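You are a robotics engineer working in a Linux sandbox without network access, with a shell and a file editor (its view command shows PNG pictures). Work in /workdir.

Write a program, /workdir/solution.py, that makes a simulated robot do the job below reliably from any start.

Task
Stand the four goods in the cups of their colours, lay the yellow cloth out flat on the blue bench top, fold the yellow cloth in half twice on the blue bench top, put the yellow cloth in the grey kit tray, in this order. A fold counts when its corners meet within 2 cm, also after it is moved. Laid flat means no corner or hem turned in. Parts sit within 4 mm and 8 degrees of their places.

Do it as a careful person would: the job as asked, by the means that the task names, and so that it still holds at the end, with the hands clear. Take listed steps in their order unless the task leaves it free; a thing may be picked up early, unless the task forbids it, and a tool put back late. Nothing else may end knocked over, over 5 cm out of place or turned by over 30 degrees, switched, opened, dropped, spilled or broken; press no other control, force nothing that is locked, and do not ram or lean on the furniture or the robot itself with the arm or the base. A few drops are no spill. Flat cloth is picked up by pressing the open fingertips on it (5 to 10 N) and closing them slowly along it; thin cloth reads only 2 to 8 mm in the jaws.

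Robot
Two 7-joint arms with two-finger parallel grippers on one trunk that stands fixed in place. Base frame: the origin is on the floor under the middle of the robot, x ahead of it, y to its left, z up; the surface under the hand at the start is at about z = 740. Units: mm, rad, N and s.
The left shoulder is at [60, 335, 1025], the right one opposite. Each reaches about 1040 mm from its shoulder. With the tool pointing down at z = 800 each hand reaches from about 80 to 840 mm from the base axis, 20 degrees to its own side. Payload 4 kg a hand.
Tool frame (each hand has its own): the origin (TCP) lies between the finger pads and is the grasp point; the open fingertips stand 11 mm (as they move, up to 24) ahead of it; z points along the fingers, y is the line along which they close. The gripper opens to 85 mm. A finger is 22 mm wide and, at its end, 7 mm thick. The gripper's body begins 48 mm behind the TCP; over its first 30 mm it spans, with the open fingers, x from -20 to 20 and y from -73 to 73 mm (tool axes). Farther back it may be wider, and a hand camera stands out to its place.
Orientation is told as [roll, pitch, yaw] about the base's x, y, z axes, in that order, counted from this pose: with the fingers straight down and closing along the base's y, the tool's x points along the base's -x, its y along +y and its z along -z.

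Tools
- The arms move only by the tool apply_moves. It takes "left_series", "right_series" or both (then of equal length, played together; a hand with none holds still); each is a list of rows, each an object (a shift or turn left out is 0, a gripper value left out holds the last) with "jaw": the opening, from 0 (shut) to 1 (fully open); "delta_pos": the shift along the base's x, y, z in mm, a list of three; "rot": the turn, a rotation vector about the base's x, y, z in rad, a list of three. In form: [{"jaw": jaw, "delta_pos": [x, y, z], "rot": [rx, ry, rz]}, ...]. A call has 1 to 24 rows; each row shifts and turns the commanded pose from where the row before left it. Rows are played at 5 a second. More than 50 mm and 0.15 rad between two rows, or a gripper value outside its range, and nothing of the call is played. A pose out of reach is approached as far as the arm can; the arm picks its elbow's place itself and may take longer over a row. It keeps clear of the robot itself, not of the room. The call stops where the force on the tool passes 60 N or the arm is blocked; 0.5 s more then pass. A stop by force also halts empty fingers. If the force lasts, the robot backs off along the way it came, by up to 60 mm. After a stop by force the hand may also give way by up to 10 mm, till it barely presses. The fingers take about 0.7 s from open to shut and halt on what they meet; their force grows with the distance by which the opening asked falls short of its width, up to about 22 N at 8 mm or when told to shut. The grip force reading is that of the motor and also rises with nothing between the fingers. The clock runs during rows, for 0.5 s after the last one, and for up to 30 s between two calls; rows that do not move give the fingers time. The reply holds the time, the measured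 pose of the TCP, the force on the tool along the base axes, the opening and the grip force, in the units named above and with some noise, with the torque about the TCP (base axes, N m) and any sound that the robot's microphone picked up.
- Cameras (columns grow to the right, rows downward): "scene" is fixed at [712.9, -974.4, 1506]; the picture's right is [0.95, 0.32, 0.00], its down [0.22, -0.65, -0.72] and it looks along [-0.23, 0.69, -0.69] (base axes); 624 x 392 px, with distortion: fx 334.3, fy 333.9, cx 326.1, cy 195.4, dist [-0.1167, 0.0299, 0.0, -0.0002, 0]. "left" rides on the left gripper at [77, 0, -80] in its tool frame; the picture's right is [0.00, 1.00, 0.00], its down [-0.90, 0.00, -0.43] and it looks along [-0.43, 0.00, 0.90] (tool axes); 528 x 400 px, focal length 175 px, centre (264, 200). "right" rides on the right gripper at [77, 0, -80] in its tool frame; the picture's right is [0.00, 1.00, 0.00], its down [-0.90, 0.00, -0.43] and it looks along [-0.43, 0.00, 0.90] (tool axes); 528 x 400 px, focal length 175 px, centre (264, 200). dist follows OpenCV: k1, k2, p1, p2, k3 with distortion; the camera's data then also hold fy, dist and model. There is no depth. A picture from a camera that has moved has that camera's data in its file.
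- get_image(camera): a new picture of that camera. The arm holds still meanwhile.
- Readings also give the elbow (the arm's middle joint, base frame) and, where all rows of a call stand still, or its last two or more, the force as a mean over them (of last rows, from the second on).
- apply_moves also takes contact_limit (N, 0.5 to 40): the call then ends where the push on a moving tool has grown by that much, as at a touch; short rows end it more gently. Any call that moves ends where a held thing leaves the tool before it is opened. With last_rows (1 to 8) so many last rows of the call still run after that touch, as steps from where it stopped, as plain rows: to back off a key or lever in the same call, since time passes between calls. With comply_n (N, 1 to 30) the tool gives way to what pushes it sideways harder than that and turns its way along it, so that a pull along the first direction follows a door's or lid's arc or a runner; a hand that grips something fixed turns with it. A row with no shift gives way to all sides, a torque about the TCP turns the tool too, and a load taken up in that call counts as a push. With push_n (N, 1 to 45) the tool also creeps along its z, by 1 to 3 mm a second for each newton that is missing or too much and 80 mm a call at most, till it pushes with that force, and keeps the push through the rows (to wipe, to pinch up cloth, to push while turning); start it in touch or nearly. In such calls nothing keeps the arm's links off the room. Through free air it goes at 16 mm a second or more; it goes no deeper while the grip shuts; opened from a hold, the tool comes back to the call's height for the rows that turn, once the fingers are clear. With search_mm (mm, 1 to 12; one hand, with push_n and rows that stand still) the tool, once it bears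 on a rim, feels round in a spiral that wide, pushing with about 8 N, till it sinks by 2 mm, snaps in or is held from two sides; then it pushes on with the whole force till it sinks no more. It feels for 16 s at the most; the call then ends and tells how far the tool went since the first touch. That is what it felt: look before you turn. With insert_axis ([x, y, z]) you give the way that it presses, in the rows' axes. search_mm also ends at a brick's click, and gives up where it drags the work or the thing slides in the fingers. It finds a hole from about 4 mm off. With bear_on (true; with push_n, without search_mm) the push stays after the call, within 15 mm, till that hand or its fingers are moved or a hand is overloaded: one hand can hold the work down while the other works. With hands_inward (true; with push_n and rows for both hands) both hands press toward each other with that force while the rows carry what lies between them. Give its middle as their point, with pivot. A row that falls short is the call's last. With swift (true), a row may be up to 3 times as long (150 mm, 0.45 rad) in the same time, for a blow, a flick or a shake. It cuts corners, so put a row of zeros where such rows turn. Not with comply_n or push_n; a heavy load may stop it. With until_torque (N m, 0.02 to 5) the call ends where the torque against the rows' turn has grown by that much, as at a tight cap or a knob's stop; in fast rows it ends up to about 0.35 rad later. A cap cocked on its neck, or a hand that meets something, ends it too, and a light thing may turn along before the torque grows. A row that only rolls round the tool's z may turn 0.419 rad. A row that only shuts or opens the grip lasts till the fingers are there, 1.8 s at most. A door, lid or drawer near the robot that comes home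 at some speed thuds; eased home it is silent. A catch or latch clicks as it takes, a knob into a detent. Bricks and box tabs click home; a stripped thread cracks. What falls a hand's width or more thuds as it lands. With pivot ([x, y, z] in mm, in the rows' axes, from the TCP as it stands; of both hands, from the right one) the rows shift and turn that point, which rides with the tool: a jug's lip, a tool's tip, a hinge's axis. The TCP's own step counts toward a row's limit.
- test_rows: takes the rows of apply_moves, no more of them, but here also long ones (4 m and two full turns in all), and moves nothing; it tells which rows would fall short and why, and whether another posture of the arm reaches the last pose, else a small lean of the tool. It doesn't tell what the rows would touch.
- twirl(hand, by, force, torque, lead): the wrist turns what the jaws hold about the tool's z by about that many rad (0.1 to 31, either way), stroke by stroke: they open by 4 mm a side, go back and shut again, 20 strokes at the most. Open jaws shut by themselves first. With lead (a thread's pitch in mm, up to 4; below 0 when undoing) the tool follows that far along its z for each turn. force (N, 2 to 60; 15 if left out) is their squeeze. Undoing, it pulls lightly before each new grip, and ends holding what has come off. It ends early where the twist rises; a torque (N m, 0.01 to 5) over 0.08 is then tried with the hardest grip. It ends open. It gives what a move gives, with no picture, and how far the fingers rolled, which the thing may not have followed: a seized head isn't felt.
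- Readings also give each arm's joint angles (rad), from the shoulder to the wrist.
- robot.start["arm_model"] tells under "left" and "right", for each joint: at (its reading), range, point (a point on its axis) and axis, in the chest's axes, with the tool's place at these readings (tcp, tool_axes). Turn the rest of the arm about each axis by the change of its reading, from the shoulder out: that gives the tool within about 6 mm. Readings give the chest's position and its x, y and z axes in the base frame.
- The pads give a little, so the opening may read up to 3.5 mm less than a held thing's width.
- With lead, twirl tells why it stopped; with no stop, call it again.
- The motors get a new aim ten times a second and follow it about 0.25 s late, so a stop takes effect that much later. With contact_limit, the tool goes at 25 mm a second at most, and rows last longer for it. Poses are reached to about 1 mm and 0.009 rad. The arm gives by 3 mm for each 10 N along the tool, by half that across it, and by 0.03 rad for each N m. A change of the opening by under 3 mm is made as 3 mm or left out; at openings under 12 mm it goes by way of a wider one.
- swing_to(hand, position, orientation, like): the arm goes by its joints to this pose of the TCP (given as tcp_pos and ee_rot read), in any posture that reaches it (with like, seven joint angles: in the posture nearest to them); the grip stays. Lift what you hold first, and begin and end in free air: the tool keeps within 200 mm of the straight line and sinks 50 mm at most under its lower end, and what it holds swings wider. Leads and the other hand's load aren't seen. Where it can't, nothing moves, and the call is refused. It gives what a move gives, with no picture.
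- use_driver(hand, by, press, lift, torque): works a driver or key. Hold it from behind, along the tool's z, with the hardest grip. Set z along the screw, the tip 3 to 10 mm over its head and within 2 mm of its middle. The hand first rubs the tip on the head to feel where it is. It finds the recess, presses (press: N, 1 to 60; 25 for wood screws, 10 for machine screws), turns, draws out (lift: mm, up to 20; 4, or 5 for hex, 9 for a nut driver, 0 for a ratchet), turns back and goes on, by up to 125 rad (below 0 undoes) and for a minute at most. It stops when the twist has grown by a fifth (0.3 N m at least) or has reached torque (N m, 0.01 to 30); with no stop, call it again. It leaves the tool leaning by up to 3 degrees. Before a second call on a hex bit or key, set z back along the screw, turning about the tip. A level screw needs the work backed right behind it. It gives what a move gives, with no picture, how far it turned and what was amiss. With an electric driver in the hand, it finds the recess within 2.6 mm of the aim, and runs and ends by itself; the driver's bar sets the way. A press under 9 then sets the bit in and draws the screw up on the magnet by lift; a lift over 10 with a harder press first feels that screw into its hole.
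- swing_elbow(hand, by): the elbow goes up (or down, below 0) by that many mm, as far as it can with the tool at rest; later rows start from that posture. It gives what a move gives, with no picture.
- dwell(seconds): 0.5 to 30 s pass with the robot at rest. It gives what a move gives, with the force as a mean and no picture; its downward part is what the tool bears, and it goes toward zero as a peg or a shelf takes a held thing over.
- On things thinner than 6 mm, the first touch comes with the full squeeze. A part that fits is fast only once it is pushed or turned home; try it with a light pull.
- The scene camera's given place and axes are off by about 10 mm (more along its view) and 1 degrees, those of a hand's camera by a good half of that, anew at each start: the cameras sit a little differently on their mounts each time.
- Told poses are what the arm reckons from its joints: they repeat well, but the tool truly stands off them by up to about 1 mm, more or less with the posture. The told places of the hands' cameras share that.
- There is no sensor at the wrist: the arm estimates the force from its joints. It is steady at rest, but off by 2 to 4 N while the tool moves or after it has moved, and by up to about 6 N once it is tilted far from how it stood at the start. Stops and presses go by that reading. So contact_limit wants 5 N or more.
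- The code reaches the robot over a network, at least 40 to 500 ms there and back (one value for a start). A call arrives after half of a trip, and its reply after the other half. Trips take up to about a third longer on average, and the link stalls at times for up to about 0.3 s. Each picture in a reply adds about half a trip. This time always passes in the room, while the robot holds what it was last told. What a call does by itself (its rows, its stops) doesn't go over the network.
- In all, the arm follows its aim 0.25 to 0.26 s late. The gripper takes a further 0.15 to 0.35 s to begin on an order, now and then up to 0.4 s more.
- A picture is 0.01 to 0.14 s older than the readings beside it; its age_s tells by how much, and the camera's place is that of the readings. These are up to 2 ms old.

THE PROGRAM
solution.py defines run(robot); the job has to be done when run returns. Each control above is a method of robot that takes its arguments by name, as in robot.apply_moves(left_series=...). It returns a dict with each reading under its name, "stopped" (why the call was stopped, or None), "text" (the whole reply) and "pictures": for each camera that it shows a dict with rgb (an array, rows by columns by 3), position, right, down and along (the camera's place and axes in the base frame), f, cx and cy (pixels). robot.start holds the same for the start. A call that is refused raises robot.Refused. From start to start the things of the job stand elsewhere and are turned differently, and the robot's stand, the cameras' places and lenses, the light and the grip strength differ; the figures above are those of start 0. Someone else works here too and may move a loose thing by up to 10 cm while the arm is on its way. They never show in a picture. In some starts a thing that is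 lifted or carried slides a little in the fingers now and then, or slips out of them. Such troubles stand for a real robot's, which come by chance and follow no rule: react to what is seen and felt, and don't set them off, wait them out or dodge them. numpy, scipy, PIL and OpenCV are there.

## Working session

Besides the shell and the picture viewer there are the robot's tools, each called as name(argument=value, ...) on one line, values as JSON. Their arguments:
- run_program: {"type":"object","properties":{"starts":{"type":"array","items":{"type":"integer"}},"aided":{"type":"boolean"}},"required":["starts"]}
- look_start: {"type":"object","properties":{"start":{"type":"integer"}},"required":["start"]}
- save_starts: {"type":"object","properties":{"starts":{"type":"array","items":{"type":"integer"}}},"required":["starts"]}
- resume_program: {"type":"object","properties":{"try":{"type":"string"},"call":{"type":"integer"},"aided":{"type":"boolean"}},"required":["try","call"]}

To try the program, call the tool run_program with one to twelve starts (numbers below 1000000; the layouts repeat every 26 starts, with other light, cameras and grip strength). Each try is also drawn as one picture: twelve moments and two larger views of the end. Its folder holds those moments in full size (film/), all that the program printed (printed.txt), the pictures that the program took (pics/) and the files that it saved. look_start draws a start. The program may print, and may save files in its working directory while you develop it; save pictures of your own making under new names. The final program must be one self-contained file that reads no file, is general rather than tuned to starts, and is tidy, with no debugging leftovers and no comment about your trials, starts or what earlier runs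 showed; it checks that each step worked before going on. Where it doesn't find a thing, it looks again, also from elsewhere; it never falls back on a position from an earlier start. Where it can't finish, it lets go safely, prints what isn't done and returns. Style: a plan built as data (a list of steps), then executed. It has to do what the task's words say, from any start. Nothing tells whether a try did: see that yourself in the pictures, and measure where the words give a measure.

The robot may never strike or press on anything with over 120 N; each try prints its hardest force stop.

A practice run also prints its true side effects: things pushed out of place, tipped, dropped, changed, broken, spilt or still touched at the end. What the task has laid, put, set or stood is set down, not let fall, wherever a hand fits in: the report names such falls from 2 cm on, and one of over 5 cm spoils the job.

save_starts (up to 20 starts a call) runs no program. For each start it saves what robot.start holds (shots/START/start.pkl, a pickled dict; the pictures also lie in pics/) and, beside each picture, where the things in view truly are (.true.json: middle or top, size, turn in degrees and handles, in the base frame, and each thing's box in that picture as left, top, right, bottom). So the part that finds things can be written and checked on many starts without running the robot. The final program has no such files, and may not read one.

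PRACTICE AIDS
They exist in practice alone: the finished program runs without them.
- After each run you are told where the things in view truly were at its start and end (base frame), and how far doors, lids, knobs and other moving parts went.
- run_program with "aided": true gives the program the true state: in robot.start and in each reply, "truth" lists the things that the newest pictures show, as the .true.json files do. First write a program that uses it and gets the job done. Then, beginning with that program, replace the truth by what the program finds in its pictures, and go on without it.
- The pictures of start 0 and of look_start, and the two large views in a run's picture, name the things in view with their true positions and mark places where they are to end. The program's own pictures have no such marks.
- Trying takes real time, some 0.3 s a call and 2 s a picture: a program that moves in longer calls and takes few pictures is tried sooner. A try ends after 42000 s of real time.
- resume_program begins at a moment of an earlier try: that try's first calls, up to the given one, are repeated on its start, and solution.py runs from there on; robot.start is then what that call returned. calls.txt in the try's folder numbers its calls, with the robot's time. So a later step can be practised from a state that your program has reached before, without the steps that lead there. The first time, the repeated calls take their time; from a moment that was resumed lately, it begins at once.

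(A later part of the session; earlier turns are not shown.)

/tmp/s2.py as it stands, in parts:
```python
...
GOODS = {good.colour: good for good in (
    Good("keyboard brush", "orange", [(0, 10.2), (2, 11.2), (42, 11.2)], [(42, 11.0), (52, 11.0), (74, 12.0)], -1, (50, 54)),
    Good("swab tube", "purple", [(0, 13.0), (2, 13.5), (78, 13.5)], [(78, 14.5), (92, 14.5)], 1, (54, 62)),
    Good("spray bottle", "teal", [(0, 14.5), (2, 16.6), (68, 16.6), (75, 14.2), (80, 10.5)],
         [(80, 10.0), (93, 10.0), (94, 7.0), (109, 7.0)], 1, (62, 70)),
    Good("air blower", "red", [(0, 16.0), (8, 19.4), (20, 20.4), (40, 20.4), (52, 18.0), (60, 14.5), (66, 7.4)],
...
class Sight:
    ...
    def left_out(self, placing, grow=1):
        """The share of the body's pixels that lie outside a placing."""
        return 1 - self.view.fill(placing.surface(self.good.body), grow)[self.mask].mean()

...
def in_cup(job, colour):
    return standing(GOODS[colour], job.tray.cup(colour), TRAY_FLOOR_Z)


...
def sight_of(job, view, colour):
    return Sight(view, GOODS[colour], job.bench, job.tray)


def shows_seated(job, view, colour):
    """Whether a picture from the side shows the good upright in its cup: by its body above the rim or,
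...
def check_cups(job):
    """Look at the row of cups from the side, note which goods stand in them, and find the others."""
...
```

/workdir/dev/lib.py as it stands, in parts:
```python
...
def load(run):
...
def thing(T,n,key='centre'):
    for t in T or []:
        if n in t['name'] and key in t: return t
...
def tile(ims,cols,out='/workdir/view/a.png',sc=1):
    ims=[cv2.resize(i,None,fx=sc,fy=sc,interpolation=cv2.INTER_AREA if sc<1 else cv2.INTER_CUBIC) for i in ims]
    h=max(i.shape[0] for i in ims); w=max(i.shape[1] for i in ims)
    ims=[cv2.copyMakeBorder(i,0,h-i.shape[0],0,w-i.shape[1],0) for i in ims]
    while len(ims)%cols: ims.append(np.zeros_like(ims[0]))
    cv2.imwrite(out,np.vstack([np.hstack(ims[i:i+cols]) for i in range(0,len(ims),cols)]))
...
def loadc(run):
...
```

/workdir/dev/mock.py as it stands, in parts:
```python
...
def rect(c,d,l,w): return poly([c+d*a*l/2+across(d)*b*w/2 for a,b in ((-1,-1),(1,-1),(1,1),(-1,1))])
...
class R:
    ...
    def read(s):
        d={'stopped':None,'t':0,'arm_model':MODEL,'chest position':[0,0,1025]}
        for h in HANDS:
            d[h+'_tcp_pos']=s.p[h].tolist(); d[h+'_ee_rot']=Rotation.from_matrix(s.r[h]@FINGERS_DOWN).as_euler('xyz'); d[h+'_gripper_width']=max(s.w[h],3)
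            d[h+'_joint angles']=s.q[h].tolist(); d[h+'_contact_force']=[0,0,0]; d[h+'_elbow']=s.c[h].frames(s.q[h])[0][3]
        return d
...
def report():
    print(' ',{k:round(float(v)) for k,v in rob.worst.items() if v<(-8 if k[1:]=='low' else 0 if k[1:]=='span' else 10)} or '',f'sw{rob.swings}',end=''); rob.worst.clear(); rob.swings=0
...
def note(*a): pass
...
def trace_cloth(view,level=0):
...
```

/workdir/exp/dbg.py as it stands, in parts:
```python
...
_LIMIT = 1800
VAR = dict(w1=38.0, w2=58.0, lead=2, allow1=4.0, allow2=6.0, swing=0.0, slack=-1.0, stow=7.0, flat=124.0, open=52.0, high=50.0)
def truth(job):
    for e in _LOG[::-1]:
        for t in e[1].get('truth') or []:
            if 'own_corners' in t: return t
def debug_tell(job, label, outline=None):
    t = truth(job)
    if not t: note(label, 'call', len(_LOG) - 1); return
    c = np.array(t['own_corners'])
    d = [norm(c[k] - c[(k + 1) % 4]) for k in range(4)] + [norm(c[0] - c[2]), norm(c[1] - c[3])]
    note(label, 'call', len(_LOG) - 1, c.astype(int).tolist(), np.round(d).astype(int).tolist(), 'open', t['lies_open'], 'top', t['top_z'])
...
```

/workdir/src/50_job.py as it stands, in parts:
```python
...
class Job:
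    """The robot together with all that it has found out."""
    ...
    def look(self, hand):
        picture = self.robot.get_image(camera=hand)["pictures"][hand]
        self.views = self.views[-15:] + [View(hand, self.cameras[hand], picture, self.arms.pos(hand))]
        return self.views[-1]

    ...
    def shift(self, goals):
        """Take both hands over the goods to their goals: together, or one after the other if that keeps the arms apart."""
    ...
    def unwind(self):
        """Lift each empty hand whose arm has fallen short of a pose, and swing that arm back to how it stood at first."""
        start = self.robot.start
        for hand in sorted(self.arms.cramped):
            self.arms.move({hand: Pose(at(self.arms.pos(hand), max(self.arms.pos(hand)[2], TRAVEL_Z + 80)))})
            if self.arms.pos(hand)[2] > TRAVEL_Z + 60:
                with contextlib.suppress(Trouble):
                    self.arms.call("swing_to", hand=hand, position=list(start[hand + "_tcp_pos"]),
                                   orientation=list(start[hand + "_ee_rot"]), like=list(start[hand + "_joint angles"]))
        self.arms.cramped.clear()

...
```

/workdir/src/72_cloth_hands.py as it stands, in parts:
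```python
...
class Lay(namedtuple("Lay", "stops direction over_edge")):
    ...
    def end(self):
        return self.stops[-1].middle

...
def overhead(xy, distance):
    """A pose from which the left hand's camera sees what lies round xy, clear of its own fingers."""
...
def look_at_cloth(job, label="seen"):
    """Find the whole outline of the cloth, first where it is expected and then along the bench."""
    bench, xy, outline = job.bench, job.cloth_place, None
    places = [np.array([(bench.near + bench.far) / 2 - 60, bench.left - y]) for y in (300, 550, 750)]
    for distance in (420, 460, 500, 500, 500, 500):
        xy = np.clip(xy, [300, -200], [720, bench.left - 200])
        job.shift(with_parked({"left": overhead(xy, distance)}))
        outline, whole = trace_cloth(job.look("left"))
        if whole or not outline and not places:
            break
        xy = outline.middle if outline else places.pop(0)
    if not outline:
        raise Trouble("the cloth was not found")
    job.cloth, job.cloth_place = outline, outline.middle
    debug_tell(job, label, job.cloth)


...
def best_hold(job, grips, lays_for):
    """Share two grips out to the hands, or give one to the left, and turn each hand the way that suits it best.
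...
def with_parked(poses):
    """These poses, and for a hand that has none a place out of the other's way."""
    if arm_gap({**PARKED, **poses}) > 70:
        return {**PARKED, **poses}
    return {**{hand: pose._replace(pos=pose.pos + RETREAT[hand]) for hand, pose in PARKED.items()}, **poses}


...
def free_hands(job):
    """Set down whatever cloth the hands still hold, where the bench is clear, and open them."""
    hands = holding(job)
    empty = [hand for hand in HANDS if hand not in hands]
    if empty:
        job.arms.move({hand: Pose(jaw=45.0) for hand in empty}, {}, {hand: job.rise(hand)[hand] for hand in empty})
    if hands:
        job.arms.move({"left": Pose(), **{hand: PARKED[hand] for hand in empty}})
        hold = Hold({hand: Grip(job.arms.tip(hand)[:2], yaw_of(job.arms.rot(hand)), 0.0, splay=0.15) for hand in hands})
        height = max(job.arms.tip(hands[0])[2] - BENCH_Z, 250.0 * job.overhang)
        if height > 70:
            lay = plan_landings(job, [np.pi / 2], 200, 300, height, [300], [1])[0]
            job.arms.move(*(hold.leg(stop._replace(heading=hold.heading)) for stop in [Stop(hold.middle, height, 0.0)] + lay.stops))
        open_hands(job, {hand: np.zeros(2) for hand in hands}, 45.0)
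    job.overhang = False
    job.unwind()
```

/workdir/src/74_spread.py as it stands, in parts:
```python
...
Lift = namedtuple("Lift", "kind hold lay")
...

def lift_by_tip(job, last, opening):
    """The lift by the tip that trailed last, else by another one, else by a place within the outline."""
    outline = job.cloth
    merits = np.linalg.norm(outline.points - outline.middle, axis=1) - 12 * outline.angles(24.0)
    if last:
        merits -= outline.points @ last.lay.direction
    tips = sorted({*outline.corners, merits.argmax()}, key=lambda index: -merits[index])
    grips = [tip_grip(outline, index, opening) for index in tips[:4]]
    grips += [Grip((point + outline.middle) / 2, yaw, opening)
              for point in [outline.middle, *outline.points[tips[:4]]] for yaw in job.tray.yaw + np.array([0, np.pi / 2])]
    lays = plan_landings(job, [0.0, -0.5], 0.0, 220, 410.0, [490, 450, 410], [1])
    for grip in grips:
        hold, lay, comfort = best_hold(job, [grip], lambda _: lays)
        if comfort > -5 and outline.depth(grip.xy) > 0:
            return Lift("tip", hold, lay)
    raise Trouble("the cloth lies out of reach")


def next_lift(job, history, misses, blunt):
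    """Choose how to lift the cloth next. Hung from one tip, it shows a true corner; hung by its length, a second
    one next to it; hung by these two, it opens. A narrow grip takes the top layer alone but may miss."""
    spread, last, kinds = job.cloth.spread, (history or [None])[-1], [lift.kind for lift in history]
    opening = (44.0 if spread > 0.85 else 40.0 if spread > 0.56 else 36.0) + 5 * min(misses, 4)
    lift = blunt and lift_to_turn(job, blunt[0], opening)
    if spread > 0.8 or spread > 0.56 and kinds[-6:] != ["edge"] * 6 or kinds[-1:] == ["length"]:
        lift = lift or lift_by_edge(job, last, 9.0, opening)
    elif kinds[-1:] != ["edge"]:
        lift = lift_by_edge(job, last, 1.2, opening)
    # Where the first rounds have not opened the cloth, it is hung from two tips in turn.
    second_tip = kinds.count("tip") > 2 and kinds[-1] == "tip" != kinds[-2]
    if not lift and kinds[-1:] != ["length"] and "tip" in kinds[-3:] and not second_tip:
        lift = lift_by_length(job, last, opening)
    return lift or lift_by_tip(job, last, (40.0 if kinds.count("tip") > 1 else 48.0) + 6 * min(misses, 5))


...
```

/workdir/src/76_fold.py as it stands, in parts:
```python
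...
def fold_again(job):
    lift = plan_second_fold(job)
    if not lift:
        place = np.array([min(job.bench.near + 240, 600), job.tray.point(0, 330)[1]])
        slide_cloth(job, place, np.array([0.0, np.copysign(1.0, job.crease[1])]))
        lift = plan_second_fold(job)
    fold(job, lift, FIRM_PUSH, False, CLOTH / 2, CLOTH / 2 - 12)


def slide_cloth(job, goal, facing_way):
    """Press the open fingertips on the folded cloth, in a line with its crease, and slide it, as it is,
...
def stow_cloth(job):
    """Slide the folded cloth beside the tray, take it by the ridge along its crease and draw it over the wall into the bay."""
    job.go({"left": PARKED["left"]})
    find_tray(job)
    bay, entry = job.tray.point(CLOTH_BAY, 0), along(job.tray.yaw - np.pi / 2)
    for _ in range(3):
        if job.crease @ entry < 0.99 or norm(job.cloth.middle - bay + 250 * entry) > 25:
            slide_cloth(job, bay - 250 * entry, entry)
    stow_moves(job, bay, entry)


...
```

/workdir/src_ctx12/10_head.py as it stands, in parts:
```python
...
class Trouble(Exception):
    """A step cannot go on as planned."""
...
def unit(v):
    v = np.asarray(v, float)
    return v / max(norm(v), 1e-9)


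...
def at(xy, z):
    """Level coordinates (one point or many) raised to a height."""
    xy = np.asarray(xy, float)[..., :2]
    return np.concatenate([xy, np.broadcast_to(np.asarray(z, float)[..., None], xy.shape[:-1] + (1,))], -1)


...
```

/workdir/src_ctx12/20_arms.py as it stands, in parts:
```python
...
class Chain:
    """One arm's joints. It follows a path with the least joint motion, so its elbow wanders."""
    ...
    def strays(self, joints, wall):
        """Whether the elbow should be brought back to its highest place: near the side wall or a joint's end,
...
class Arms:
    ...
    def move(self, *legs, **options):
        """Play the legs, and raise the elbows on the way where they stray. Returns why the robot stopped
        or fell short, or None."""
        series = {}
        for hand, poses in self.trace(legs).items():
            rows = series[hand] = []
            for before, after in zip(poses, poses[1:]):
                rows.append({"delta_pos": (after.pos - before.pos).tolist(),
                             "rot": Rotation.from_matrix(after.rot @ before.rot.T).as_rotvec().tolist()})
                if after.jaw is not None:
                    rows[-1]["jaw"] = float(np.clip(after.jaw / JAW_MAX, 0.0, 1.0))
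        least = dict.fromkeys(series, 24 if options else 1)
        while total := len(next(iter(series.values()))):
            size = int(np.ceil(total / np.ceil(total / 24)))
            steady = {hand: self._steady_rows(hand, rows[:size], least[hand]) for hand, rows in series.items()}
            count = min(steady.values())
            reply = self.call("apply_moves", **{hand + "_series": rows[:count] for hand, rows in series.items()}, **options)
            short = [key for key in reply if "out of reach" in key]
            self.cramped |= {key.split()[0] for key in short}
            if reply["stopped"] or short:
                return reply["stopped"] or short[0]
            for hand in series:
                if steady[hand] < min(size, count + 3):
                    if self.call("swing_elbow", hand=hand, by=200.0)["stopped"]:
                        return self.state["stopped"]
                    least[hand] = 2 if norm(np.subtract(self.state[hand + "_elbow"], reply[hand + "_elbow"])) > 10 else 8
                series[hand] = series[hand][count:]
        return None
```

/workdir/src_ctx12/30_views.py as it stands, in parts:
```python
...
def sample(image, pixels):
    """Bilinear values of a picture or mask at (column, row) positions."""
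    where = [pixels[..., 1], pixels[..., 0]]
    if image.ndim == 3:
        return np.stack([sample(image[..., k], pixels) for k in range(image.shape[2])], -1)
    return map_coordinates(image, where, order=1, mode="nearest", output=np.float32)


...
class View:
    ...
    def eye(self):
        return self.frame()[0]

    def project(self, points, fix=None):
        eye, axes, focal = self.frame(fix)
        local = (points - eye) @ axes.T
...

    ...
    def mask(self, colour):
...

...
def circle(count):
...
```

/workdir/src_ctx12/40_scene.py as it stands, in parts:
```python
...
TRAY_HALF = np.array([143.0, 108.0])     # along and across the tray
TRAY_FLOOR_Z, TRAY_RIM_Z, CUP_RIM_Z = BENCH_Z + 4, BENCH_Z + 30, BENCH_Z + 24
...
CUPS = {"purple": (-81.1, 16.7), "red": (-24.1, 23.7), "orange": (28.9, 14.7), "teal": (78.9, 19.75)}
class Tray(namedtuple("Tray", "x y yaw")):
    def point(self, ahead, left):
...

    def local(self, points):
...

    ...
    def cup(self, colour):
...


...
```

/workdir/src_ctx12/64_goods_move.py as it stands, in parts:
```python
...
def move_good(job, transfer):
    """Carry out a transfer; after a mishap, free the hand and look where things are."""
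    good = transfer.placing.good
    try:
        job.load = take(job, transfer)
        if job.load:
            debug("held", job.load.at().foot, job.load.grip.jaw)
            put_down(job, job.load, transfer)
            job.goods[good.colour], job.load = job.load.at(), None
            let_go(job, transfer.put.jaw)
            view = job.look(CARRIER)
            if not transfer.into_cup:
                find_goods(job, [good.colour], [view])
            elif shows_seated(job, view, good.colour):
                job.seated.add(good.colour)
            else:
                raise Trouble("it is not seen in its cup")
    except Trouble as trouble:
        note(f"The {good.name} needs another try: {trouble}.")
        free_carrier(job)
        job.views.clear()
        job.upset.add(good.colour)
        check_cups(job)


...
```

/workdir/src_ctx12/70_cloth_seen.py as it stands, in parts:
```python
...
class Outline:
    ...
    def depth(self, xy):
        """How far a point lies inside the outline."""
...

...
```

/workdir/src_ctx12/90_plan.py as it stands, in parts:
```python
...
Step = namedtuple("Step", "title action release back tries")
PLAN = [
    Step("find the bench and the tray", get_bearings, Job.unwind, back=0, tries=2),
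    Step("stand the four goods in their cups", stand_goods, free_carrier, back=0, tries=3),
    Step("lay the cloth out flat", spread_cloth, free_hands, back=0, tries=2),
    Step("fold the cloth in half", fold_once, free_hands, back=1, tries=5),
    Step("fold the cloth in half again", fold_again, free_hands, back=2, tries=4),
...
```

```bash
cd /workdir && cat > dev/t62.py <<'E'
import sys,re; sys.path.insert(0,'/workdir/dev'); from lib import *
ims=[]
for d in sorted(glob.glob('/workdir/runs/052_start*')):
    run=os.path.basename(d); txt=open(d+'/dbg.txt').read().split('\n'); L=None
    for k,l in enumerate(txt):
        if 'not seen in its cup' in l:
            if L is None: L,cams,V,b,t=loadc(run)
            i=int(txt[k-1].split()[0]); v=[v for v in V if v.i==i][0]; col=[c for c,g in GOODS.items() if g.name in l][0]
            job=Job.__new__(Job); job.bench,job.tray=b,t; s=sight_of(job,v,col); p=in_cup(job,col)
            tr=thing(v.truth,GOODS[col].name); cup=t.cup(col)
            mouth = cup + CUPS[col][1] * (0.25 * unit(v.eye[:2] - cup) + np.r_[0.15 * circle(6), 0.35 * circle(12)])
            print(run[-2:],col,len(s.pixels),round(s.left_out(p,2),2) if len(s.pixels) else None,round(float(sample(v.mask(col), v.project(at(mouth, CUP_RIM_Z))).mean()),2),(v.eye[:2]-cup).round(),round(v.eye[2]),(np.array(tr['centre'][:2])-cup).round(1) if tr else None)
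            im=bgr(v); c=v.project(at(cup,790)).astype(int); im=cv2.copyMakeBorder(im,60,60,60,60,0)[c[1]:c[1]+120,c[0]:c[0]+120]; ims.append(im)
tile(ims,7,sc=1.8)
E
python3 dev/t62.py
```

```text
88 purple 0 None 0.13 [72. 50.] 957 [ 0.5 -0.2]
89 orange 0 None 0.78 [-17.  71.] 980 [ 0.6 -0.4]
89 purple 0 None 0.0 [-7. 72.] 979 [ 0.3 -1.4]
89 teal 34 0.0 0.19 [-25.  69.] 978 [-0.2  0.6]
90 teal 0 None 0.22 [  5. -13.] 1006 [1.2 0.4]
92 orange 0 None 0.82 [-15.  71.] 984 [0.5 0.8]
92 purple 0 None 0.04 [-1. 72.] 985 [1.3 0.8]
92 teal 0 None 0.0 [-2. -1.] 1011 [1.6 0.8]
93 teal 0 None 0.22 [  3. -13.] 1007 [-1.2 -0.1]
94 purple 0 None 0.03 [-4. 74.] 979 [0.5 0.2]
95 purple 0 None 0.07 [ 6. 81.] 989 [ 0.5 -0.3]
96 purple 0 None 0.04 [ 1. 77.] 976 [0.1 0.3]
99 orange 0 None 0.76 [-19.  67.] 972 [1.  0.2]
99 purple 0 None 0.0 [-7. 70.] 971 [1.  0.2]
```

View /workdir/view/a.png

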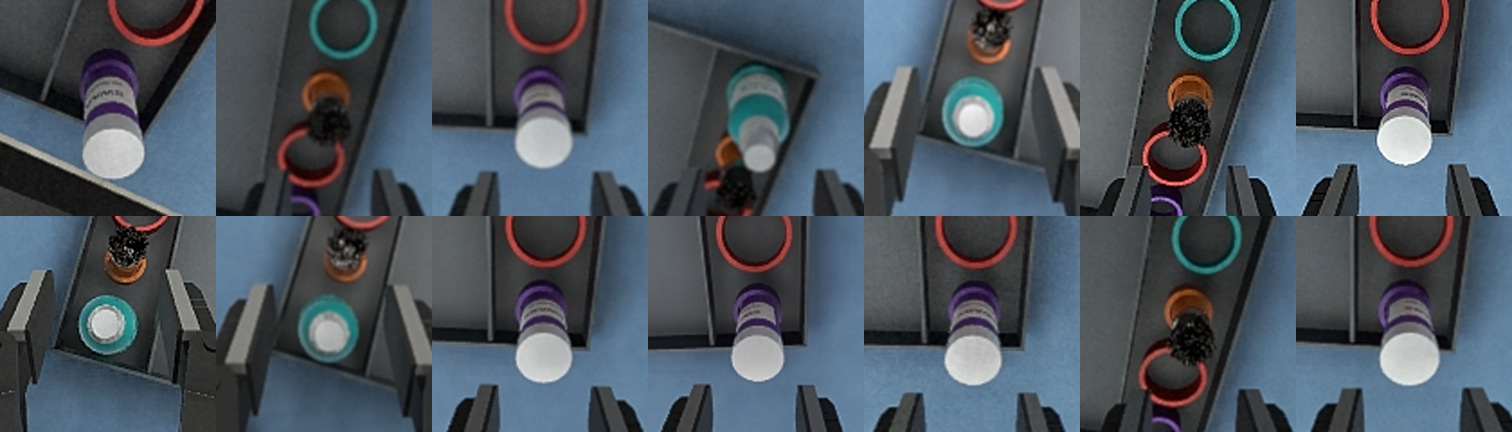

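```bash
cd /workdir && python3 - <<'E'
p='src/64_goods_move.py'; s=open(p).read()
old='''            elif shows_seated(job, view, good.colour):
                job.seated.add(good.colour)
            else:
                raise Trouble("it is not seen in its cup")
'''
new='''                return
            job.seated.add(good.colour)
            if not shows_seated(job, view, good.colour):
                job.upset.add(good.colour)
                check_cups(job)
'''
assert old in s
s=s.replace(old,new)
open(p,'w').write(s)
E
grep -n "hold\|pinched\|another try\|blocked\|Could not" runs/052_start94/dbg.txt | cut -c1-230 | sed -n 24,48p
```

```text
404:293 t568.4 mv8  l[426, 266, 1007] w60.1 F[0, 0, 2] e488 r[461, -449, 950] w85.2 F[-1, 0, -1] e-350 stopped in row 3 (left hand): the arm was blocked (upper arm on something outside); the commanded pose is now the measured one
405:## The cloth needs another try: stopped in row 3 (left hand): the arm was blocked (upper arm on something outside); the commanded pose is now the measured one.
415:## hold 300 {'left': [446.8, 310.7, 1.46, 66.0]} span 0.00 lay [465. 320.] [-0.  1.] 490 tip slack 0.00 tilt 0.00
420:305 t586.2 mv6  l[428, 251, 1006] w66.0 F[-1, 3, 0] e480 r[460, -450, 950] w85.2 F[-2, 0, 0] e-351 stopped in row 4 (left hand): the arm was blocked (upper arm on something outside); the commanded pose is now the measured one
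421:## The cloth needs another try: stopped in row 4 (left hand): the arm was blocked (upper arm on something outside); the commanded pose is now the measured one.
431:## hold 312 {'left': [446.8, 311.0, 1.44, 72.0]} span 0.00 lay [465. 320.] [-0.  1.] 490 tip slack 0.00 tilt 0.00
436:317 t604.1 mv5  l[428, 252, 1008] w72.0 F[0, 2, 0] e483 r[460, -449, 950] w85.2 F[-3, -1, 0] e-351 stopped in row 4 (left hand): the arm was blocked (upper arm on something outside); the commanded pose is now the measured one
437:## The cloth needs another try: stopped in row 4 (left hand): the arm was blocked (upper arm on something outside); the commanded pose is now the measured one.
447:## hold 324 {'left': [446.5, 310.9, 1.45, 78.0]} span 0.00 lay [465. 320.] [-0.  1.] 490 tip slack 0.00 tilt 0.00
452:329 t622.2 mv8  l[427, 250, 1002] w78.0 F[0, 1, -2] e481 r[460, -449, 950] w85.2 F[0, 0, 0] e-351 stopped in row 4 (left hand): the arm was blocked (upper arm on something outside); the commanded pose is now the measured one
453:## The cloth needs another try: stopped in row 4 (left hand): the arm was blocked (upper arm on something outside); the commanded pose is now the measured one.
463:## hold 336 {'left': [446.9, 310.5, 1.44, 78.0]} span 0.00 lay [465. 320.] [-0.  1.] 490 tip slack 0.00 tilt 0.00
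468:341 t640.2 mv5  l[427, 251, 1003] w78.0 F[1, 2, 0] e481 r[460, -450, 950] w85.2 F[-1, 0, -1] e-351 stopped in row 4 (left hand): the arm was blocked (upper arm on something outside); the commanded pose is now the measured one
469:## The cloth needs another try: stopped in row 4 (left hand): the arm was blocked (upper arm on something outside); the commanded pose is now the measured one.
479:## hold 348 {'left': [446.6, 311.1, 1.44, 78.0]} span 0.00 lay [465. 320.] [-0.  1.] 490 tip slack 0.00 tilt 0.00
484:353 t658.1 mv5  l[427, 251, 1003] w78.4 F[0, 2, -1] e482 r[461, -449, 949] w85.2 F[-1, -1, -1] e-351 stopped in row 4 (left hand): the arm was blocked (upper arm on something outside); the commanded pose is now the measured on
485:## The cloth needs another try: stopped in row 4 (left hand): the arm was blocked (upper arm on something outside); the commanded pose is now the measured one.
489:## Could not lay the cloth out flat: the cloth does not lie flat.
499:## hold 363 {'left': [447.4, 310.9, 1.44, 48.0]} span 0.00 lay [465. 320.] [-0.  1.] 490 tip slack 0.00 tilt 0.00
504:368 t679.5 mv5  l[427, 251, 1007] w48.4 F[2, 3, 1] e481 r[460, -450, 950] w85.2 F[0, 0, 0] e-351 stopped in row 4 (left hand): the arm was blocked (upper arm on something outside); the commanded pose is now the measured one
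505:## The cloth needs another try: stopped in row 4 (left hand): the arm was blocked (upper arm on something outside); the commanded pose is now the measured one.
515:## hold 375 {'left': [447.3, 310.8, 1.43, 54.0]} span 0.00 lay [465. 320.] [-0.  1.] 490 tip slack 0.00 tilt 0.00
520:380 t697.4 mv5  l[427, 250, 1006] w54.3 F[-1, 3, 0] e482 r[460, -450, 950] w85.2 F[-1, 1, 0] e-351 stopped in row 4 (left hand): the arm was blocked (upper arm on something outside); the commanded pose is now the measured one
521:## The cloth needs another try: stopped in row 4 (left hand): the arm was blocked (upper arm on something outside); the commanded pose is now the measured one.
531:## hold 387 {'left': [446.5, 310.9, 1.45, 60.0]} span 0.00 lay [465. 320.] [-0.  1.] 490 tip slack 0.00 tilt 0.00
```

```bash
cd /workdir && sed -n 415,430p runs/052_start94/dbg.txt | cut -c1-200; python3 - <<'E'
import sys; sys.path.insert(0,'/workdir/dev'); from lib import *
L,cams,V=load('052_start94'); ch=Chain(L[0][1]['arm_model']['left'],L[0][1]['chest position']); print(ch.ranges.T)
for i in range(299,311):
    r=L[i][1]
    if 'left_joint angles' in r: print(i,L[i][0],np.array(r['left_joint angles']),np.round(r['left_elbow']),np.round(r['left_tcp_pos']),r['left_ee_rot'],ch.strays(np.array(r['left_joint angles']),543))
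E
grep -c "blocked" runs/052_start*/dbg.txt | tr '\n' ' '
```

```text
## hold 300 {'left': [446.8, 310.7, 1.46, 66.0]} span 0.00 lay [465. 320.] [-0.  1.] 490 tip slack 0.00 tilt 0.00
301 t578.9 mv2  l[416, 232, 1066] w66.0 F[0, 0, 0] e466 r[460, -450, 950] w85.2 F[-2, -2, 1] e-350 
302 t580.9 swing_elbow {'hand': 'left', 'by': 200.0} l[416, 232, 1066] w66.0 F[0, 0, 0] e389  left hand out of reach, approached as far as the arm can: row 1
303 t582.1 mv2  l[422, 246, 1038] w66.0 F[-1, -1, 1] e440 r[460, -450, 950] w85.2 F[-2, -2, 1] e-351 
304 t583.8 swing_elbow {'hand': 'left', 'by': 200.0} l[422, 246, 1037] w66.0 F[-1, -1, 0] e398  left hand out of reach, approached as far as the arm can: row 1
305 t586.2 mv6  l[428, 251, 1006] w66.0 F[-1, 3, 0] e480 r[460, -450, 950] w85.2 F[-2, 0, 0] e-351 stopped in row 4 (left hand): the arm was blocked (upper arm on something outside); the commanded pos
## The cloth needs another try: stopped in row 4 (left hand): the arm was blocked (upper arm on something outside); the commanded pose is now the measured one.
306 t587.8 mv1  l[428, 252, 1006] w45.2 F[-2, 3, 1] e482 r[460, -449, 950] w45.2 F[-2, -1, 1] e-350 
307 t588.9 swing_elbow {'hand': 'left', 'by': 200.0} l[428, 252, 1006] w45.2 F[-1, 3, 1] e482  left hand out of reach, approached as far as the arm can: row 1
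308 t590.1 mv2  l[428, 252, 1006] w45.2 F[-1, 3, 1] e482 r[460, -449, 950] w45.2 F[-2, -1, 1] e-350 
309 t591.2 mv1  l[428, 252, 1006] w45.2 F[-1, 3, 1] e482 r[460, -449, 950] w45.2 F[-2, -1, 1] e-350 
310 t592.3 swing_elbow {'hand': 'left', 'by': 200.0} l[428, 252, 1006] w45.2 F[-1, 3, 1] e482  left hand out of reach, approached as far as the arm can: row 1
311 t594.6 mv7  l[413, 224, 1080] w85.2 F[0, 2, 0] e454 r[460, -450, 950] w85.2 F[-2, 1, 0] e-351 
312 get_image {'camera': 'left'}
## seen call 312 [[463, 227, 741], [461, 275, 741], [529, 157, 744], [426, 208, 746]] [48, 136, 115, 42, 96, 76] open 0.20 top 795.00
    square? 0.20 [ 92.61 142.91 225.36 153.7 ] [11.36 22.59 17.92 19.45] 18.54
[[-3.05 -2.2  -3.05  0.03 -3.05 -2.04 -3.05]
 [ 3.05  2.2   3.05  2.53  3.05  2.04  3.05]]
299 apply_moves [-0.68  0.46 -1.46  1.57 -2.68 -1.51  2.35] [ 195.  453. 1404.] [ 413.  225. 1081.] [0.002, 0.004, -3.14] False
301 apply_moves [-0.69  0.51 -1.49  1.61 -2.63 -1.5   2.45] [ 206.  466. 1395.] [ 416.  232. 1066.] [0.002, 0.002, 3.002] True
302 swing_elbow [-0.52  0.27 -1.01  1.61 -2.91 -1.38  2.76] [ 149.  390. 1432.] [ 416.  232. 1066.] [0.0, 0.002, 3.004] False
303 apply_moves [-0.67  0.41 -1.27  1.68 -2.74 -1.35  2.9 ] [ 182.  440. 1412.] [ 422.  246. 1038.] [0.002, 0.002, 2.721] False
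304 swing_elbow [-0.54  0.3  -1.    1.68 -2.88 -1.3   3.05] [ 159.  399. 1428.] [ 422.  246. 1037.] [0.0, 0.0, 2.724] True
305 apply_moves [-0.69  0.58 -1.42  1.74 -2.55 -1.35  3.04] [ 225.  481. 1381.] [ 428.  251. 1006.] [-0.011, -0.002, 2.4] True
306 apply_moves [-0.69  0.58 -1.42  1.74 -2.55 -1.35  3.04] [ 225.  482. 1381.] [ 428.  252. 1006.] [-0.009, 0.0, 2.4] True
307 swing_elbow [-0.69  0.58 -1.42  1.74 -2.55 -1.35  3.04] [ 225.  482. 1381.] [ 428.  252. 1006.] [-0.009, 0.0, 2.4] True
308 apply_moves [-0.69  0.58 -1.42  1.74 -2.55 -1.35  3.04] [ 225.  482. 1381.] [ 428.  252. 1006.] [-0.009, 0.0, 2.4] True
309 apply_moves [-0.69  0.58 -1.42  1.74 -2.55 -1.35  3.04] [ 225.  482. 1381.] [ 428.  252. 1006.] [-0.009, 0.0, 2.4] True
310 swing_elbow [-0.69  0.58 -1.42  1.74 -2.55 -1.35  3.04] [ 225.  482. 1381.] [ 428.  252. 1006.] [-0.009, 0.0, 2.4] True
runs/052_start88/dbg.txt:8 runs/052_start89/dbg.txt:0 runs/052_start90/dbg.txt:0 runs/052_start91/dbg.txt:0 runs/052_start92/dbg.txt:0 runs/052_start93/dbg.txt:2 runs/052_start94/dbg.txt:143 runs/052_start95/dbg.txt:2 runs/052_start96/dbg.txt:0 runs/052_start97/dbg.txt:0 runs/052_start98/dbg.txt:2 runs/052_start99/dbg.txt:0 
```

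```bash
cd /workdir && cat > dev/t63.py <<'E'
import sys; sys.path.insert(0,'/workdir/dev'); from lib import *
for d in sorted(glob.glob(f'/workdir/runs/{sys.argv[1]}_start*')):
    L=pickle.load(open(d+'/log.pkl','rb')); n=0; fl=None
    for i,e in enumerate(L):
        r=e[1]
        if 'left_joint angles' in r and fl is None and min(r['left_joint angles'][5],r['right_joint angles'][5])<0: fl=i; print(d[-2:],'flip at',i)
        if r.get('stopped') and 'contact_limit' not in e[2] and n<4 and 'leaves' not in r['stopped'] and 'held' not in r['stopped']:
            n+=1; h='left' if 'left hand' in r['stopped'] else 'right'
            print(d[-2:],i,list(k for k in e[2] if 'series' not in k),np.round(r[h+'_tcp_pos']),np.round(r[h+'_elbow']),np.array(r[h+'_joint angles']),r['stopped'][10:85])
E
python3 dev/t63.py 052 | cut -c1-220; python3 dev/t63.py 048 | cut -c1-220
```

```text
88 219 [] [318. 398. 783.] [ 223.  476. 1384.] [-0.7   0.55 -0.16  2.38 -0.55  0.38  2.46]  row 2 (left hand): the arm was blocked (upper arm on something outside); t
88 242 [] [315. 404. 781.] [ 217.  486. 1383.] [-0.75  0.56 -0.26  2.37 -0.3   0.34  2.23]  row 21 (left hand): the arm was blocked (upper arm on something outside); 
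88 266 [] [318. 401. 783.] [ 218.  477. 1386.] [-0.72  0.54 -0.29  2.37 -0.14  0.33  2.09]  row 20 (left hand): the arm was blocked (upper arm on something outside); 
88 325 [] [309. 386. 777.] [ 231.  485. 1377.] [-0.71  0.59 -0.35  2.34  0.02  0.38  2.22]  row 1 (left hand): the arm was blocked (upper arm on something outside); t
90 flip at 287
91 flip at 531
92 flip at 269
93 flip at 275
93 475 [] [473. 342. 948.] [ 220.  485. 1382.] [-0.73  0.57 -1.07  1.75 -2.58 -1.15  2.65]  row 9 (left hand): the arm was blocked (upper arm on something outside); t
94 flip at 206
94 216 [] [468. 348. 949.] [ 211.  475. 1390.] [-0.73  0.53 -1.02  1.77 -2.63 -1.12  2.69]  row 6 (left hand): the arm was blocked (upper arm on something outside); t
94 263 [] [467. 270. 809.] [ 329.  477. 1313.] [-0.47  0.83 -0.98  1.95 -2.2  -0.89  2.94]  row 8 (left hand): the arm was blocked (upper arm on something outside); t
94 279 [] [430. 200. 980.] [ 303.  483. 1333.] [-0.52  0.76 -1.53  1.75 -2.35 -1.42  3.05]  row 9 (left hand): the arm was blocked (upper arm on something outside); t
94 293 [] [ 426.  266. 1007.] [ 215.  488. 1383.] [-0.75  0.57 -1.43  1.75 -2.56 -1.35  3.07]  row 3 (left hand): the arm was blocked (upper arm on something outside); t
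95 flip at 864
95 887 [] [481. 282. 934.] [ 244.  429. 1390.] [-0.46  0.53 -0.86  1.74 -2.68 -1.07  2.6 ]  row 10 (left hand): the arm was blocked (upper arm on something outside); 
96 flip at 428
97 flip at 191
98 flip at 621
98 650 [] [473. 329. 945.] [ 213.  426. 1405.] [-0.52  0.45 -0.75  1.76 -2.78 -1.06  2.81]  row 3 (left hand): the arm was blocked (upper arm on something outside); t
99 flip at 207
78 flip at 181
80 flip at 110
84 flip at 272
84 338 [] [313. 411. 780.] [ 223.  476. 1385.] [-0.7   0.55 -0.21  2.36 -0.27  0.36  2.29]  row 1 (left hand): the arm was blocked (upper arm on something outside); t
85 flip at 361
86 flip at 193
87 flip at 397
```

```bash
cd /workdir && python3 - <<'E'
p='src/20_arms.py'; s=open(p).read()
old='''            self.cramped |= {key.split()[0] for key in short}
'''
new='''            self.cramped |= {hand for hand in series if any(hand in key for key in short) or reply[hand + "_joint angles"][5] < 0
                             or "blocked" in (reply["stopped"] or "")}
'''
assert old in s; s=s.replace(old,new); open(p,'w').write(s)
p='src/50_job.py'; s=open(p).read()
s=s.replace('''"""Lift each empty hand whose arm has fallen short of a pose, and swing that arm back to how it stood at first."""''','''"""Lift each empty hand whose arm has fallen short of a pose, been blocked or bent its wrist the wrong way,
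        and swing that arm back to how it stood at first."""''')
open(p,'w').write(s)
p='src/72_cloth_hands.py'; s=open(p).read()
s=s.replace('''    bench, xy, outline = job.bench, job.cloth_place, None
''','''    job.unwind()
    bench, xy, outline = job.bench, job.cloth_place, None
''')
open(p,'w').write(s)
p='src/74_spread.py'; s=open(p).read()
old=s[s.index("    for grip in grips:\n        hold, lay, comfort = best_hold(job, [grip]"):s.index("def next_lift(")]
new='''    holds = (best_hold(job, [grip], lambda _: lays) for grip in grips if outline.depth(grip.xy) > 0)
    lifts = list(itertools.islice((Lift("tip", hold, lay) for hold, lay, comfort in holds if comfort > -5), skip + 1))
    if not lifts:
        raise Trouble("the cloth lies out of reach")
    return lifts[skip % len(lifts)]


'''
s=s.replace(old,new)
s=s.replace('''def lift_by_tip(job, last, opening):
    """The lift by the tip that trailed last, else by another one, else by a place within the outline."""''','''def lift_by_tip(job, last, opening, skip):
    """The lift by the tip that trailed last, else by another one, else by a place within the outline,
    leaving out so many that have failed."""''')
s=s.replace("+ 6 * min(misses, 5))\n","+ 6 * min(misses, 5), misses // 2)\n")
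open(p,'w').write(s)
E
cat > exp/v7.py <<'E'
# endless: drags; close pictures for developing the checks
def close_top(job):
    xy = np.array(truth(job)['own_corners'])[:, :2].mean(0)
    job.shift(with_parked({'left': overhead(np.minimum(xy, [job.bench.far - 100, 999]), 200)})); job.look('left'); note('pic top', len(_LOG) - 1)
_sm = stow_moves
def stow_moves(job, bay, entry):
    close_top(job); _sm(job, bay, entry)
def debug_look(job, hold, label):
    debug_tell(job, label)
_count = [0]
def pick(job):
    n = int(abs(job.robot.start['left_tcp_pos'][0]) * 10) + _count[0]; _count[0] += 1
    VAR.update(push2=[20.0, 14.0][n % 2]); note('var', dict(VAR))
def again(job): raise Trouble('again')
PLAN[2:] = [Step('pick', pick, free_hands, 0, 9)] + [s._replace(tries=20) for s in PLAN[2:6]] + [Step('again', again, lambda job: None, 5, 99)]
_LIMIT = 1400
E
sed -i 's/fold(job, lift, FIRM_PUSH, False/fold(job, lift, VAR["push2"], False/' src/76_fold.py; sed -i 's/stow=7.0,/push2=20.0, stow=7.0,/' exp/dbg.py
dev/build.sh exp/dbg.py exp/v7.py; sed -n 30,81p dev/mock.py | cut -c1-220
```

```text
    def apply_moves(s,**k):
        n=len(k.get('left_series') or k['right_series']); assert n<=24
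        for i in range(n):
            s.rows+=1
            for h in HANDS:
                if h+'_series' in k:
                    row=k[h+'_series'][i]; assert norm(row['delta_pos'])<=50 and norm(row['rot'])<=0.15
                    s.p[h]=s.p[h]+row['delta_pos']; s.r[h]=turn(row['rot'])@s.r[h]; s.w[h]=row.get('jaw',s.w[h]/85)*85
                    s.q[h]=s.c[h].after(s.q[h],row); s.settle(h)
                a=posture(h,s.p[h],s.r[h]); q=s.q[h]; lim=np.minimum(q-s.c[h].ranges[:,0],s.c[h].ranges[:,1]-q)
                for key,v in (('span',735-a.span),('j%d'%(lim.argmin()+1),100*lim.min()+8),('q2',100*q[1]+12),('wall',job.bench.left-s.c[h].frames(q)[0][3][1]-55),('low',hand_corners(Pose(s.p[h],s.r[h],s.w[h]))[:,2].min(
            s.worst['gap']=min(s.worst.get('gap',999),arm_gap({h:Pose(s.p[h],s.r[h]) for h in HANDS}))
        return s.read()
def report():
    print(' ',{k:round(float(v)) for k,v in rob.worst.items() if v<(-8 if k[1:]=='low' else 0 if k[1:]=='span' else 10)} or '',f'sw{rob.swings}',end=''); rob.worst.clear(); rob.swings=0
def debug(*a):
    if a[0]=="comfort": print("    c",np.round(a[1]),end="")
def note(*a): pass
def debug_look(*a): pass
def debug_tell(*a): pass
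KIND=['']
def bluntness(v,o,k): return o.corner_gaps[k]
def debug_corner(*a): pass
LAST=[]; CNT=[0]; smooth_cloth=globals().get("_smooth",smooth_cloth); VAR["tol"]=1.0
def debug_stroke(*a): report(); print('  tow',end='')
def debug_hold(hold,lay,kind=''):
    report(); KIND[0]=kind
    assert len(LAST)<9
    LAST.append((hold,lay)); print('  hold',kind,round(hold.heading,2),round(hold.span),'lay',lay.end,lay.direction,lay.travel)
def trace_cloth(view,level=0):
    if not LAST: return poly(np.array([(-80,-60),(60,-80),(70,30),(20,140),(-70,50)])+job.cloth_place),True
    hold,lay=LAST[-1]; d=lay.direction; n=across(d); e=lay.end
    if len(hold.grips)==1: return poly([e+20*d,e-250*d+80*n,e-400*d,e-250*d-80*n]),True
    if hold.span>300: return poly([e+180*n,e-240*d-15*n,e-50*d-230*n,e-180*n]),True
    if STEP==fold_once: return rect(e-60*d,d,157,315),True
    if STEP==stow_cloth: return rect(job.tray.point(CLOTH_BAY,0),along(job.tray.yaw),157,157),True
    if STEP==fold_again: return rect(e-45*d,d,157,157),True
    if KIND[0]=='turn': return rect(e-105*d,d,245,315),True
    CNT[0]+=1
    c=e-146*d
    if CNT[0]<6: return poly([c+157*(d-n),c+157*(d+n),c-135*d+157*n,c-157*d+135*n,c-157*(d+n)]),True
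    return rect(c,d,*((315,315) if CNT[0]>7 else (300,300))),True
def find_tray(job): job.look_from('right',viewpoint('right',job.tray.point(53,0),1000,facing('right',job.tray.point(53,0),0.3),0.1))
Job.look=lambda s,h:None
for near,by,tray in ((216,-55,None),(420,95,None),(420,-55,None),(216,95,None),(216,-5,Tray(366,-108,-1.46))):
    rob=R(); job=Job.__new__(Job); job.robot=rob; job.arms=Arms(rob); job.bench=Bench(near,near+578,by-549,by+549); job.tray=tray or Tray(near+199,by-290,0.0)
    job.arms.side_wall=job.bench.left; job.goods={}; job.missed_folds=0; job.seated=set(GOODS); set_tray(job,job.tray); job.cloth_place=np.array([near+240.,by+230]); LAST.clear(); _JOBS[:]=[job]; print(job.bench)
    CNT[0]=0
    try:
        for title,STEP in [p[:2] for p in PLAN[2:7] if p[0]!='pick']: STEP(job)
        debug_hold(*LAST[-1])
    except (AssertionError,Trouble) as e: print('FAILED',repr(e))
```

```bash
cd /workdir && python3 - <<'E'
s=open('dev/mock.py').read()
s=s.replace("lay.end,lay.direction,lay.travel)","lay.end.round(),lay.direction,'drag' if lay.over_edge else ''); SLID.clear()")
s=s.replace("def trace_cloth(view,level=0):\n","SLID=[]; _slide=slide_cloth\ndef slide_cloth(job,goal,way):\n    report(); print('  slide',end=''); SLID[:]=[rect(goal,way,157,315 if STEP==fold_again else 157)]; _slide(job,goal,way)\ndef close_top(job): pass\ndef trace_cloth(view,level=0):\n    if SLID: return SLID[0],True\n")
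s=s.replace("('q2',100*q[1]+12),","('q2',100*q[1]+12),('q6',100*q[5]-10),")
s=s.replace("job.missed_folds=0;","job.missed_folds=0; job.overhang=False; SLID.clear();")
s=s.replace("    if CNT[0]<6: return","    if CNT[0]<3: return").replace("if CNT[0]>7 else","if CNT[0]>3 else")
open('dev/mock.py','w').write(s)
E
python3 dev/mock.py 2>&1 | cut -c1-190
```

```text
Bench(near=216, far=794, right=-604, left=494)
   sw1  hold tip 0.0 0 lay [455. 270.] [-0.  1.] 
    c 8.0   sw0  hold length 1.5 322 lay [315. 140.] [-1.  0.] 
    c 41.0   sw1  hold edge 0.68 241 lay [655.  20.] [ 1. -0.] 
   sw0  tow   sw0  tow   sw0  tow    c 24.0    c 24.0   sw0  hold  1.57 291 lay [384.   0.] [ 1. -0.] drag
    c -45.0  {'lq2': 8, 'rq2': 9} sw0  slide    c 9.0   sw1  hold  1.57 115 lay [374.   0.] [ 1. -0.] drag
   sw1  slide   sw1  hold stow 0.0 0 lay [ 379. -345.] [ 0. -1.] 
FAILED Trouble('the cloth is not all in the tray')
Bench(near=420, far=998, right=-454, left=644)
   sw1  hold tip 0.0 0 lay [550. 400.] [-0.  1.] 
    c 41.0   sw1  hold length 1.5 322 lay [460. 140.] [-1.  0.] 
    c -39.0    c 15.0   sw2  hold edge 2.3 203 lay [750. 140.] [ 1. -0.] 
   sw0  tow   sw0  tow   sw0  tow    c 37.0    c 37.0   sw0  hold  1.57 291 lay [588. 110.] [ 1. -0.] drag
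    c -80.0   sw0  slide    c 30.0   sw0  hold  1.57 115 lay [578.  30.] [ 1. -0.] drag
   sw1  slide   sw1  hold stow 0.0 0 lay [ 583. -195.] [ 0. -1.] 
FAILED Trouble('the cloth is not all in the tray')
Bench(near=420, far=998, right=-604, left=494)
   sw1  hold tip 0.0 0 lay [550. 250.] [-0.  1.] 
    c 56.0   sw0  hold length 1.5 322 lay [460.   0.] [-1.  0.] 
    c 4.0   sw2  hold edge 0.68 241 lay [750.   0.] [ 1. -0.] 
   sw1  tow   sw0  tow   sw0  tow    c 52.0    c 52.0   sw2  hold  1.57 291 lay [588.   0.] [ 1. -0.] drag
    c -53.0   sw1  slide    c 30.0   sw1  hold  1.57 115 lay [578.   0.] [ 1. -0.] drag
   sw2  slide   sw1  hold stow 0.0 0 lay [ 583. -345.] [ 0. -1.] 
FAILED Trouble('the cloth is not all in the tray')
Bench(near=216, far=794, right=-454, left=644)
   sw1  hold tip 0.0 0 lay [455. 390.] [-0.  1.] 
    c 2.0   sw0  hold length 1.5 322 lay [315. 350.] [-1.  0.] 
    c 29.0   sw1  hold edge 0.68 241 lay [655. 140.] [ 1. -0.] 
  {'lq2': 2} sw0  tow   sw0  tow   sw1  tow    c 9.0    c 9.0   sw0  hold  1.57 291 lay [384. 110.] [ 1. -0.] drag
    c -45.0  {'lq2': 2} sw1  slide    c 9.0   sw1  hold  1.57 115 lay [374.  30.] [ 1. -0.] drag
   sw0  slide   sw0  hold stow 0.0 0 lay [ 379. -195.] [ 0. -1.] 
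FAILED Trouble('the cloth is not all in the tray')
Bench(near=216, far=794, right=-554, left=544)
   sw1  hold tip 0.0 0 lay [625. 330.] [-0.  1.] 
    c 10.0   sw0  hold length 1.5 322 lay [315. 250.] [-1.  0.] 
    c 25.0  {'gap': 6} sw2  hold edge 0.68 241 lay [625. 190.] [ 0.96 -0.3 ] 
  {'lq2': 6} sw0  tow   sw1  tow   sw0  tow    c 9.0    c 9.0   sw1  hold  1.27 291 lay [384. 230.] [ 1. -0.] drag
    c -45.0  {'lq2': 6} sw0  slide    c -56.0FAILED Trouble('the cloth lies out of reach')
```

```bash
cd /workdir && sed -i 's/place = np.array(\[min(job.bench.near + 240, 600), job.tray.point(0, 330)\[1\]\])/place = np.array([min(job.bench.near + 240, 600), job.cloth.middle[1]])/' src/76_fold.py && sed -i 's/^    if len(hold.grips)==1: return poly/    if STEP==stow_cloth: return rect(job.tray.point(CLOTH_BAY,0),along(job.tray.yaw),157,157),True\n&/' dev/mock.py && dev/build.sh exp/dbg.py exp/v7.py && python3 dev/mock.py 2>&1 | cut -c1-190 | grep -i "fail\|error\|Trace" ; python3 dev/mock.py 2>&1 | cut -c1-190 | tail -4
```

```text
  {'lq2': 6} sw0  tow   sw1  tow   sw0  tow    c 9.0    c 9.0   sw1  hold  1.27 291 lay [384. 230.] [ 1. -0.] drag
    c -45.0  {'lq2': 6} sw0  slide    c 11.0  {'lq2': 1, 'gap': 7} sw0  hold  1.57 115 lay [374. 150.] [ 1. -0.] drag
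  {'lq2': 7, 'rq6': -49} sw1  slide   sw2  hold stow 0.0 0 lay [362. -72.] [-0.99 -0.11] 
   sw1  hold  0.0 0 lay [362. -72.] [-0.99 -0.11] 
```

```bash
cd /workdir && python3 - <<'E'
p='src/76_fold.py'; s=open(p).read()
old='''    for _ in range(3):
        if job.crease @ entry'''
new='''    ahead, left = job.tray.local(job.cloth.middle)
    if left < 200 and ahead < -TRAY_HALF[0]:
        slide_cloth(job, job.tray.point(min(ahead, -260.0), 250), job.crease)
    for _ in range(3):
        if job.crease @ entry'''
assert old in s; s=s.replace(old,new); open(p,'w').write(s)
E
dev/build.sh exp/dbg.py exp/v7.py && python3 dev/mock.py 2>&1 | cut -c1-190 | tail -3
```

```text
    c -45.0  {'lq2': 6} sw0  slide    c 11.0  {'lq2': 1, 'gap': 7} sw0  hold  1.57 115 lay [374. 150.] [ 1. -0.] drag
  {'lq2': 7, 'rq6': -49} sw1  slide   sw0  slide   sw2  hold stow 0.0 0 lay [362. -72.] [-0.99 -0.11] 
   sw1  hold  0.0 0 lay [362. -72.] [-0.99 -0.11] 
```

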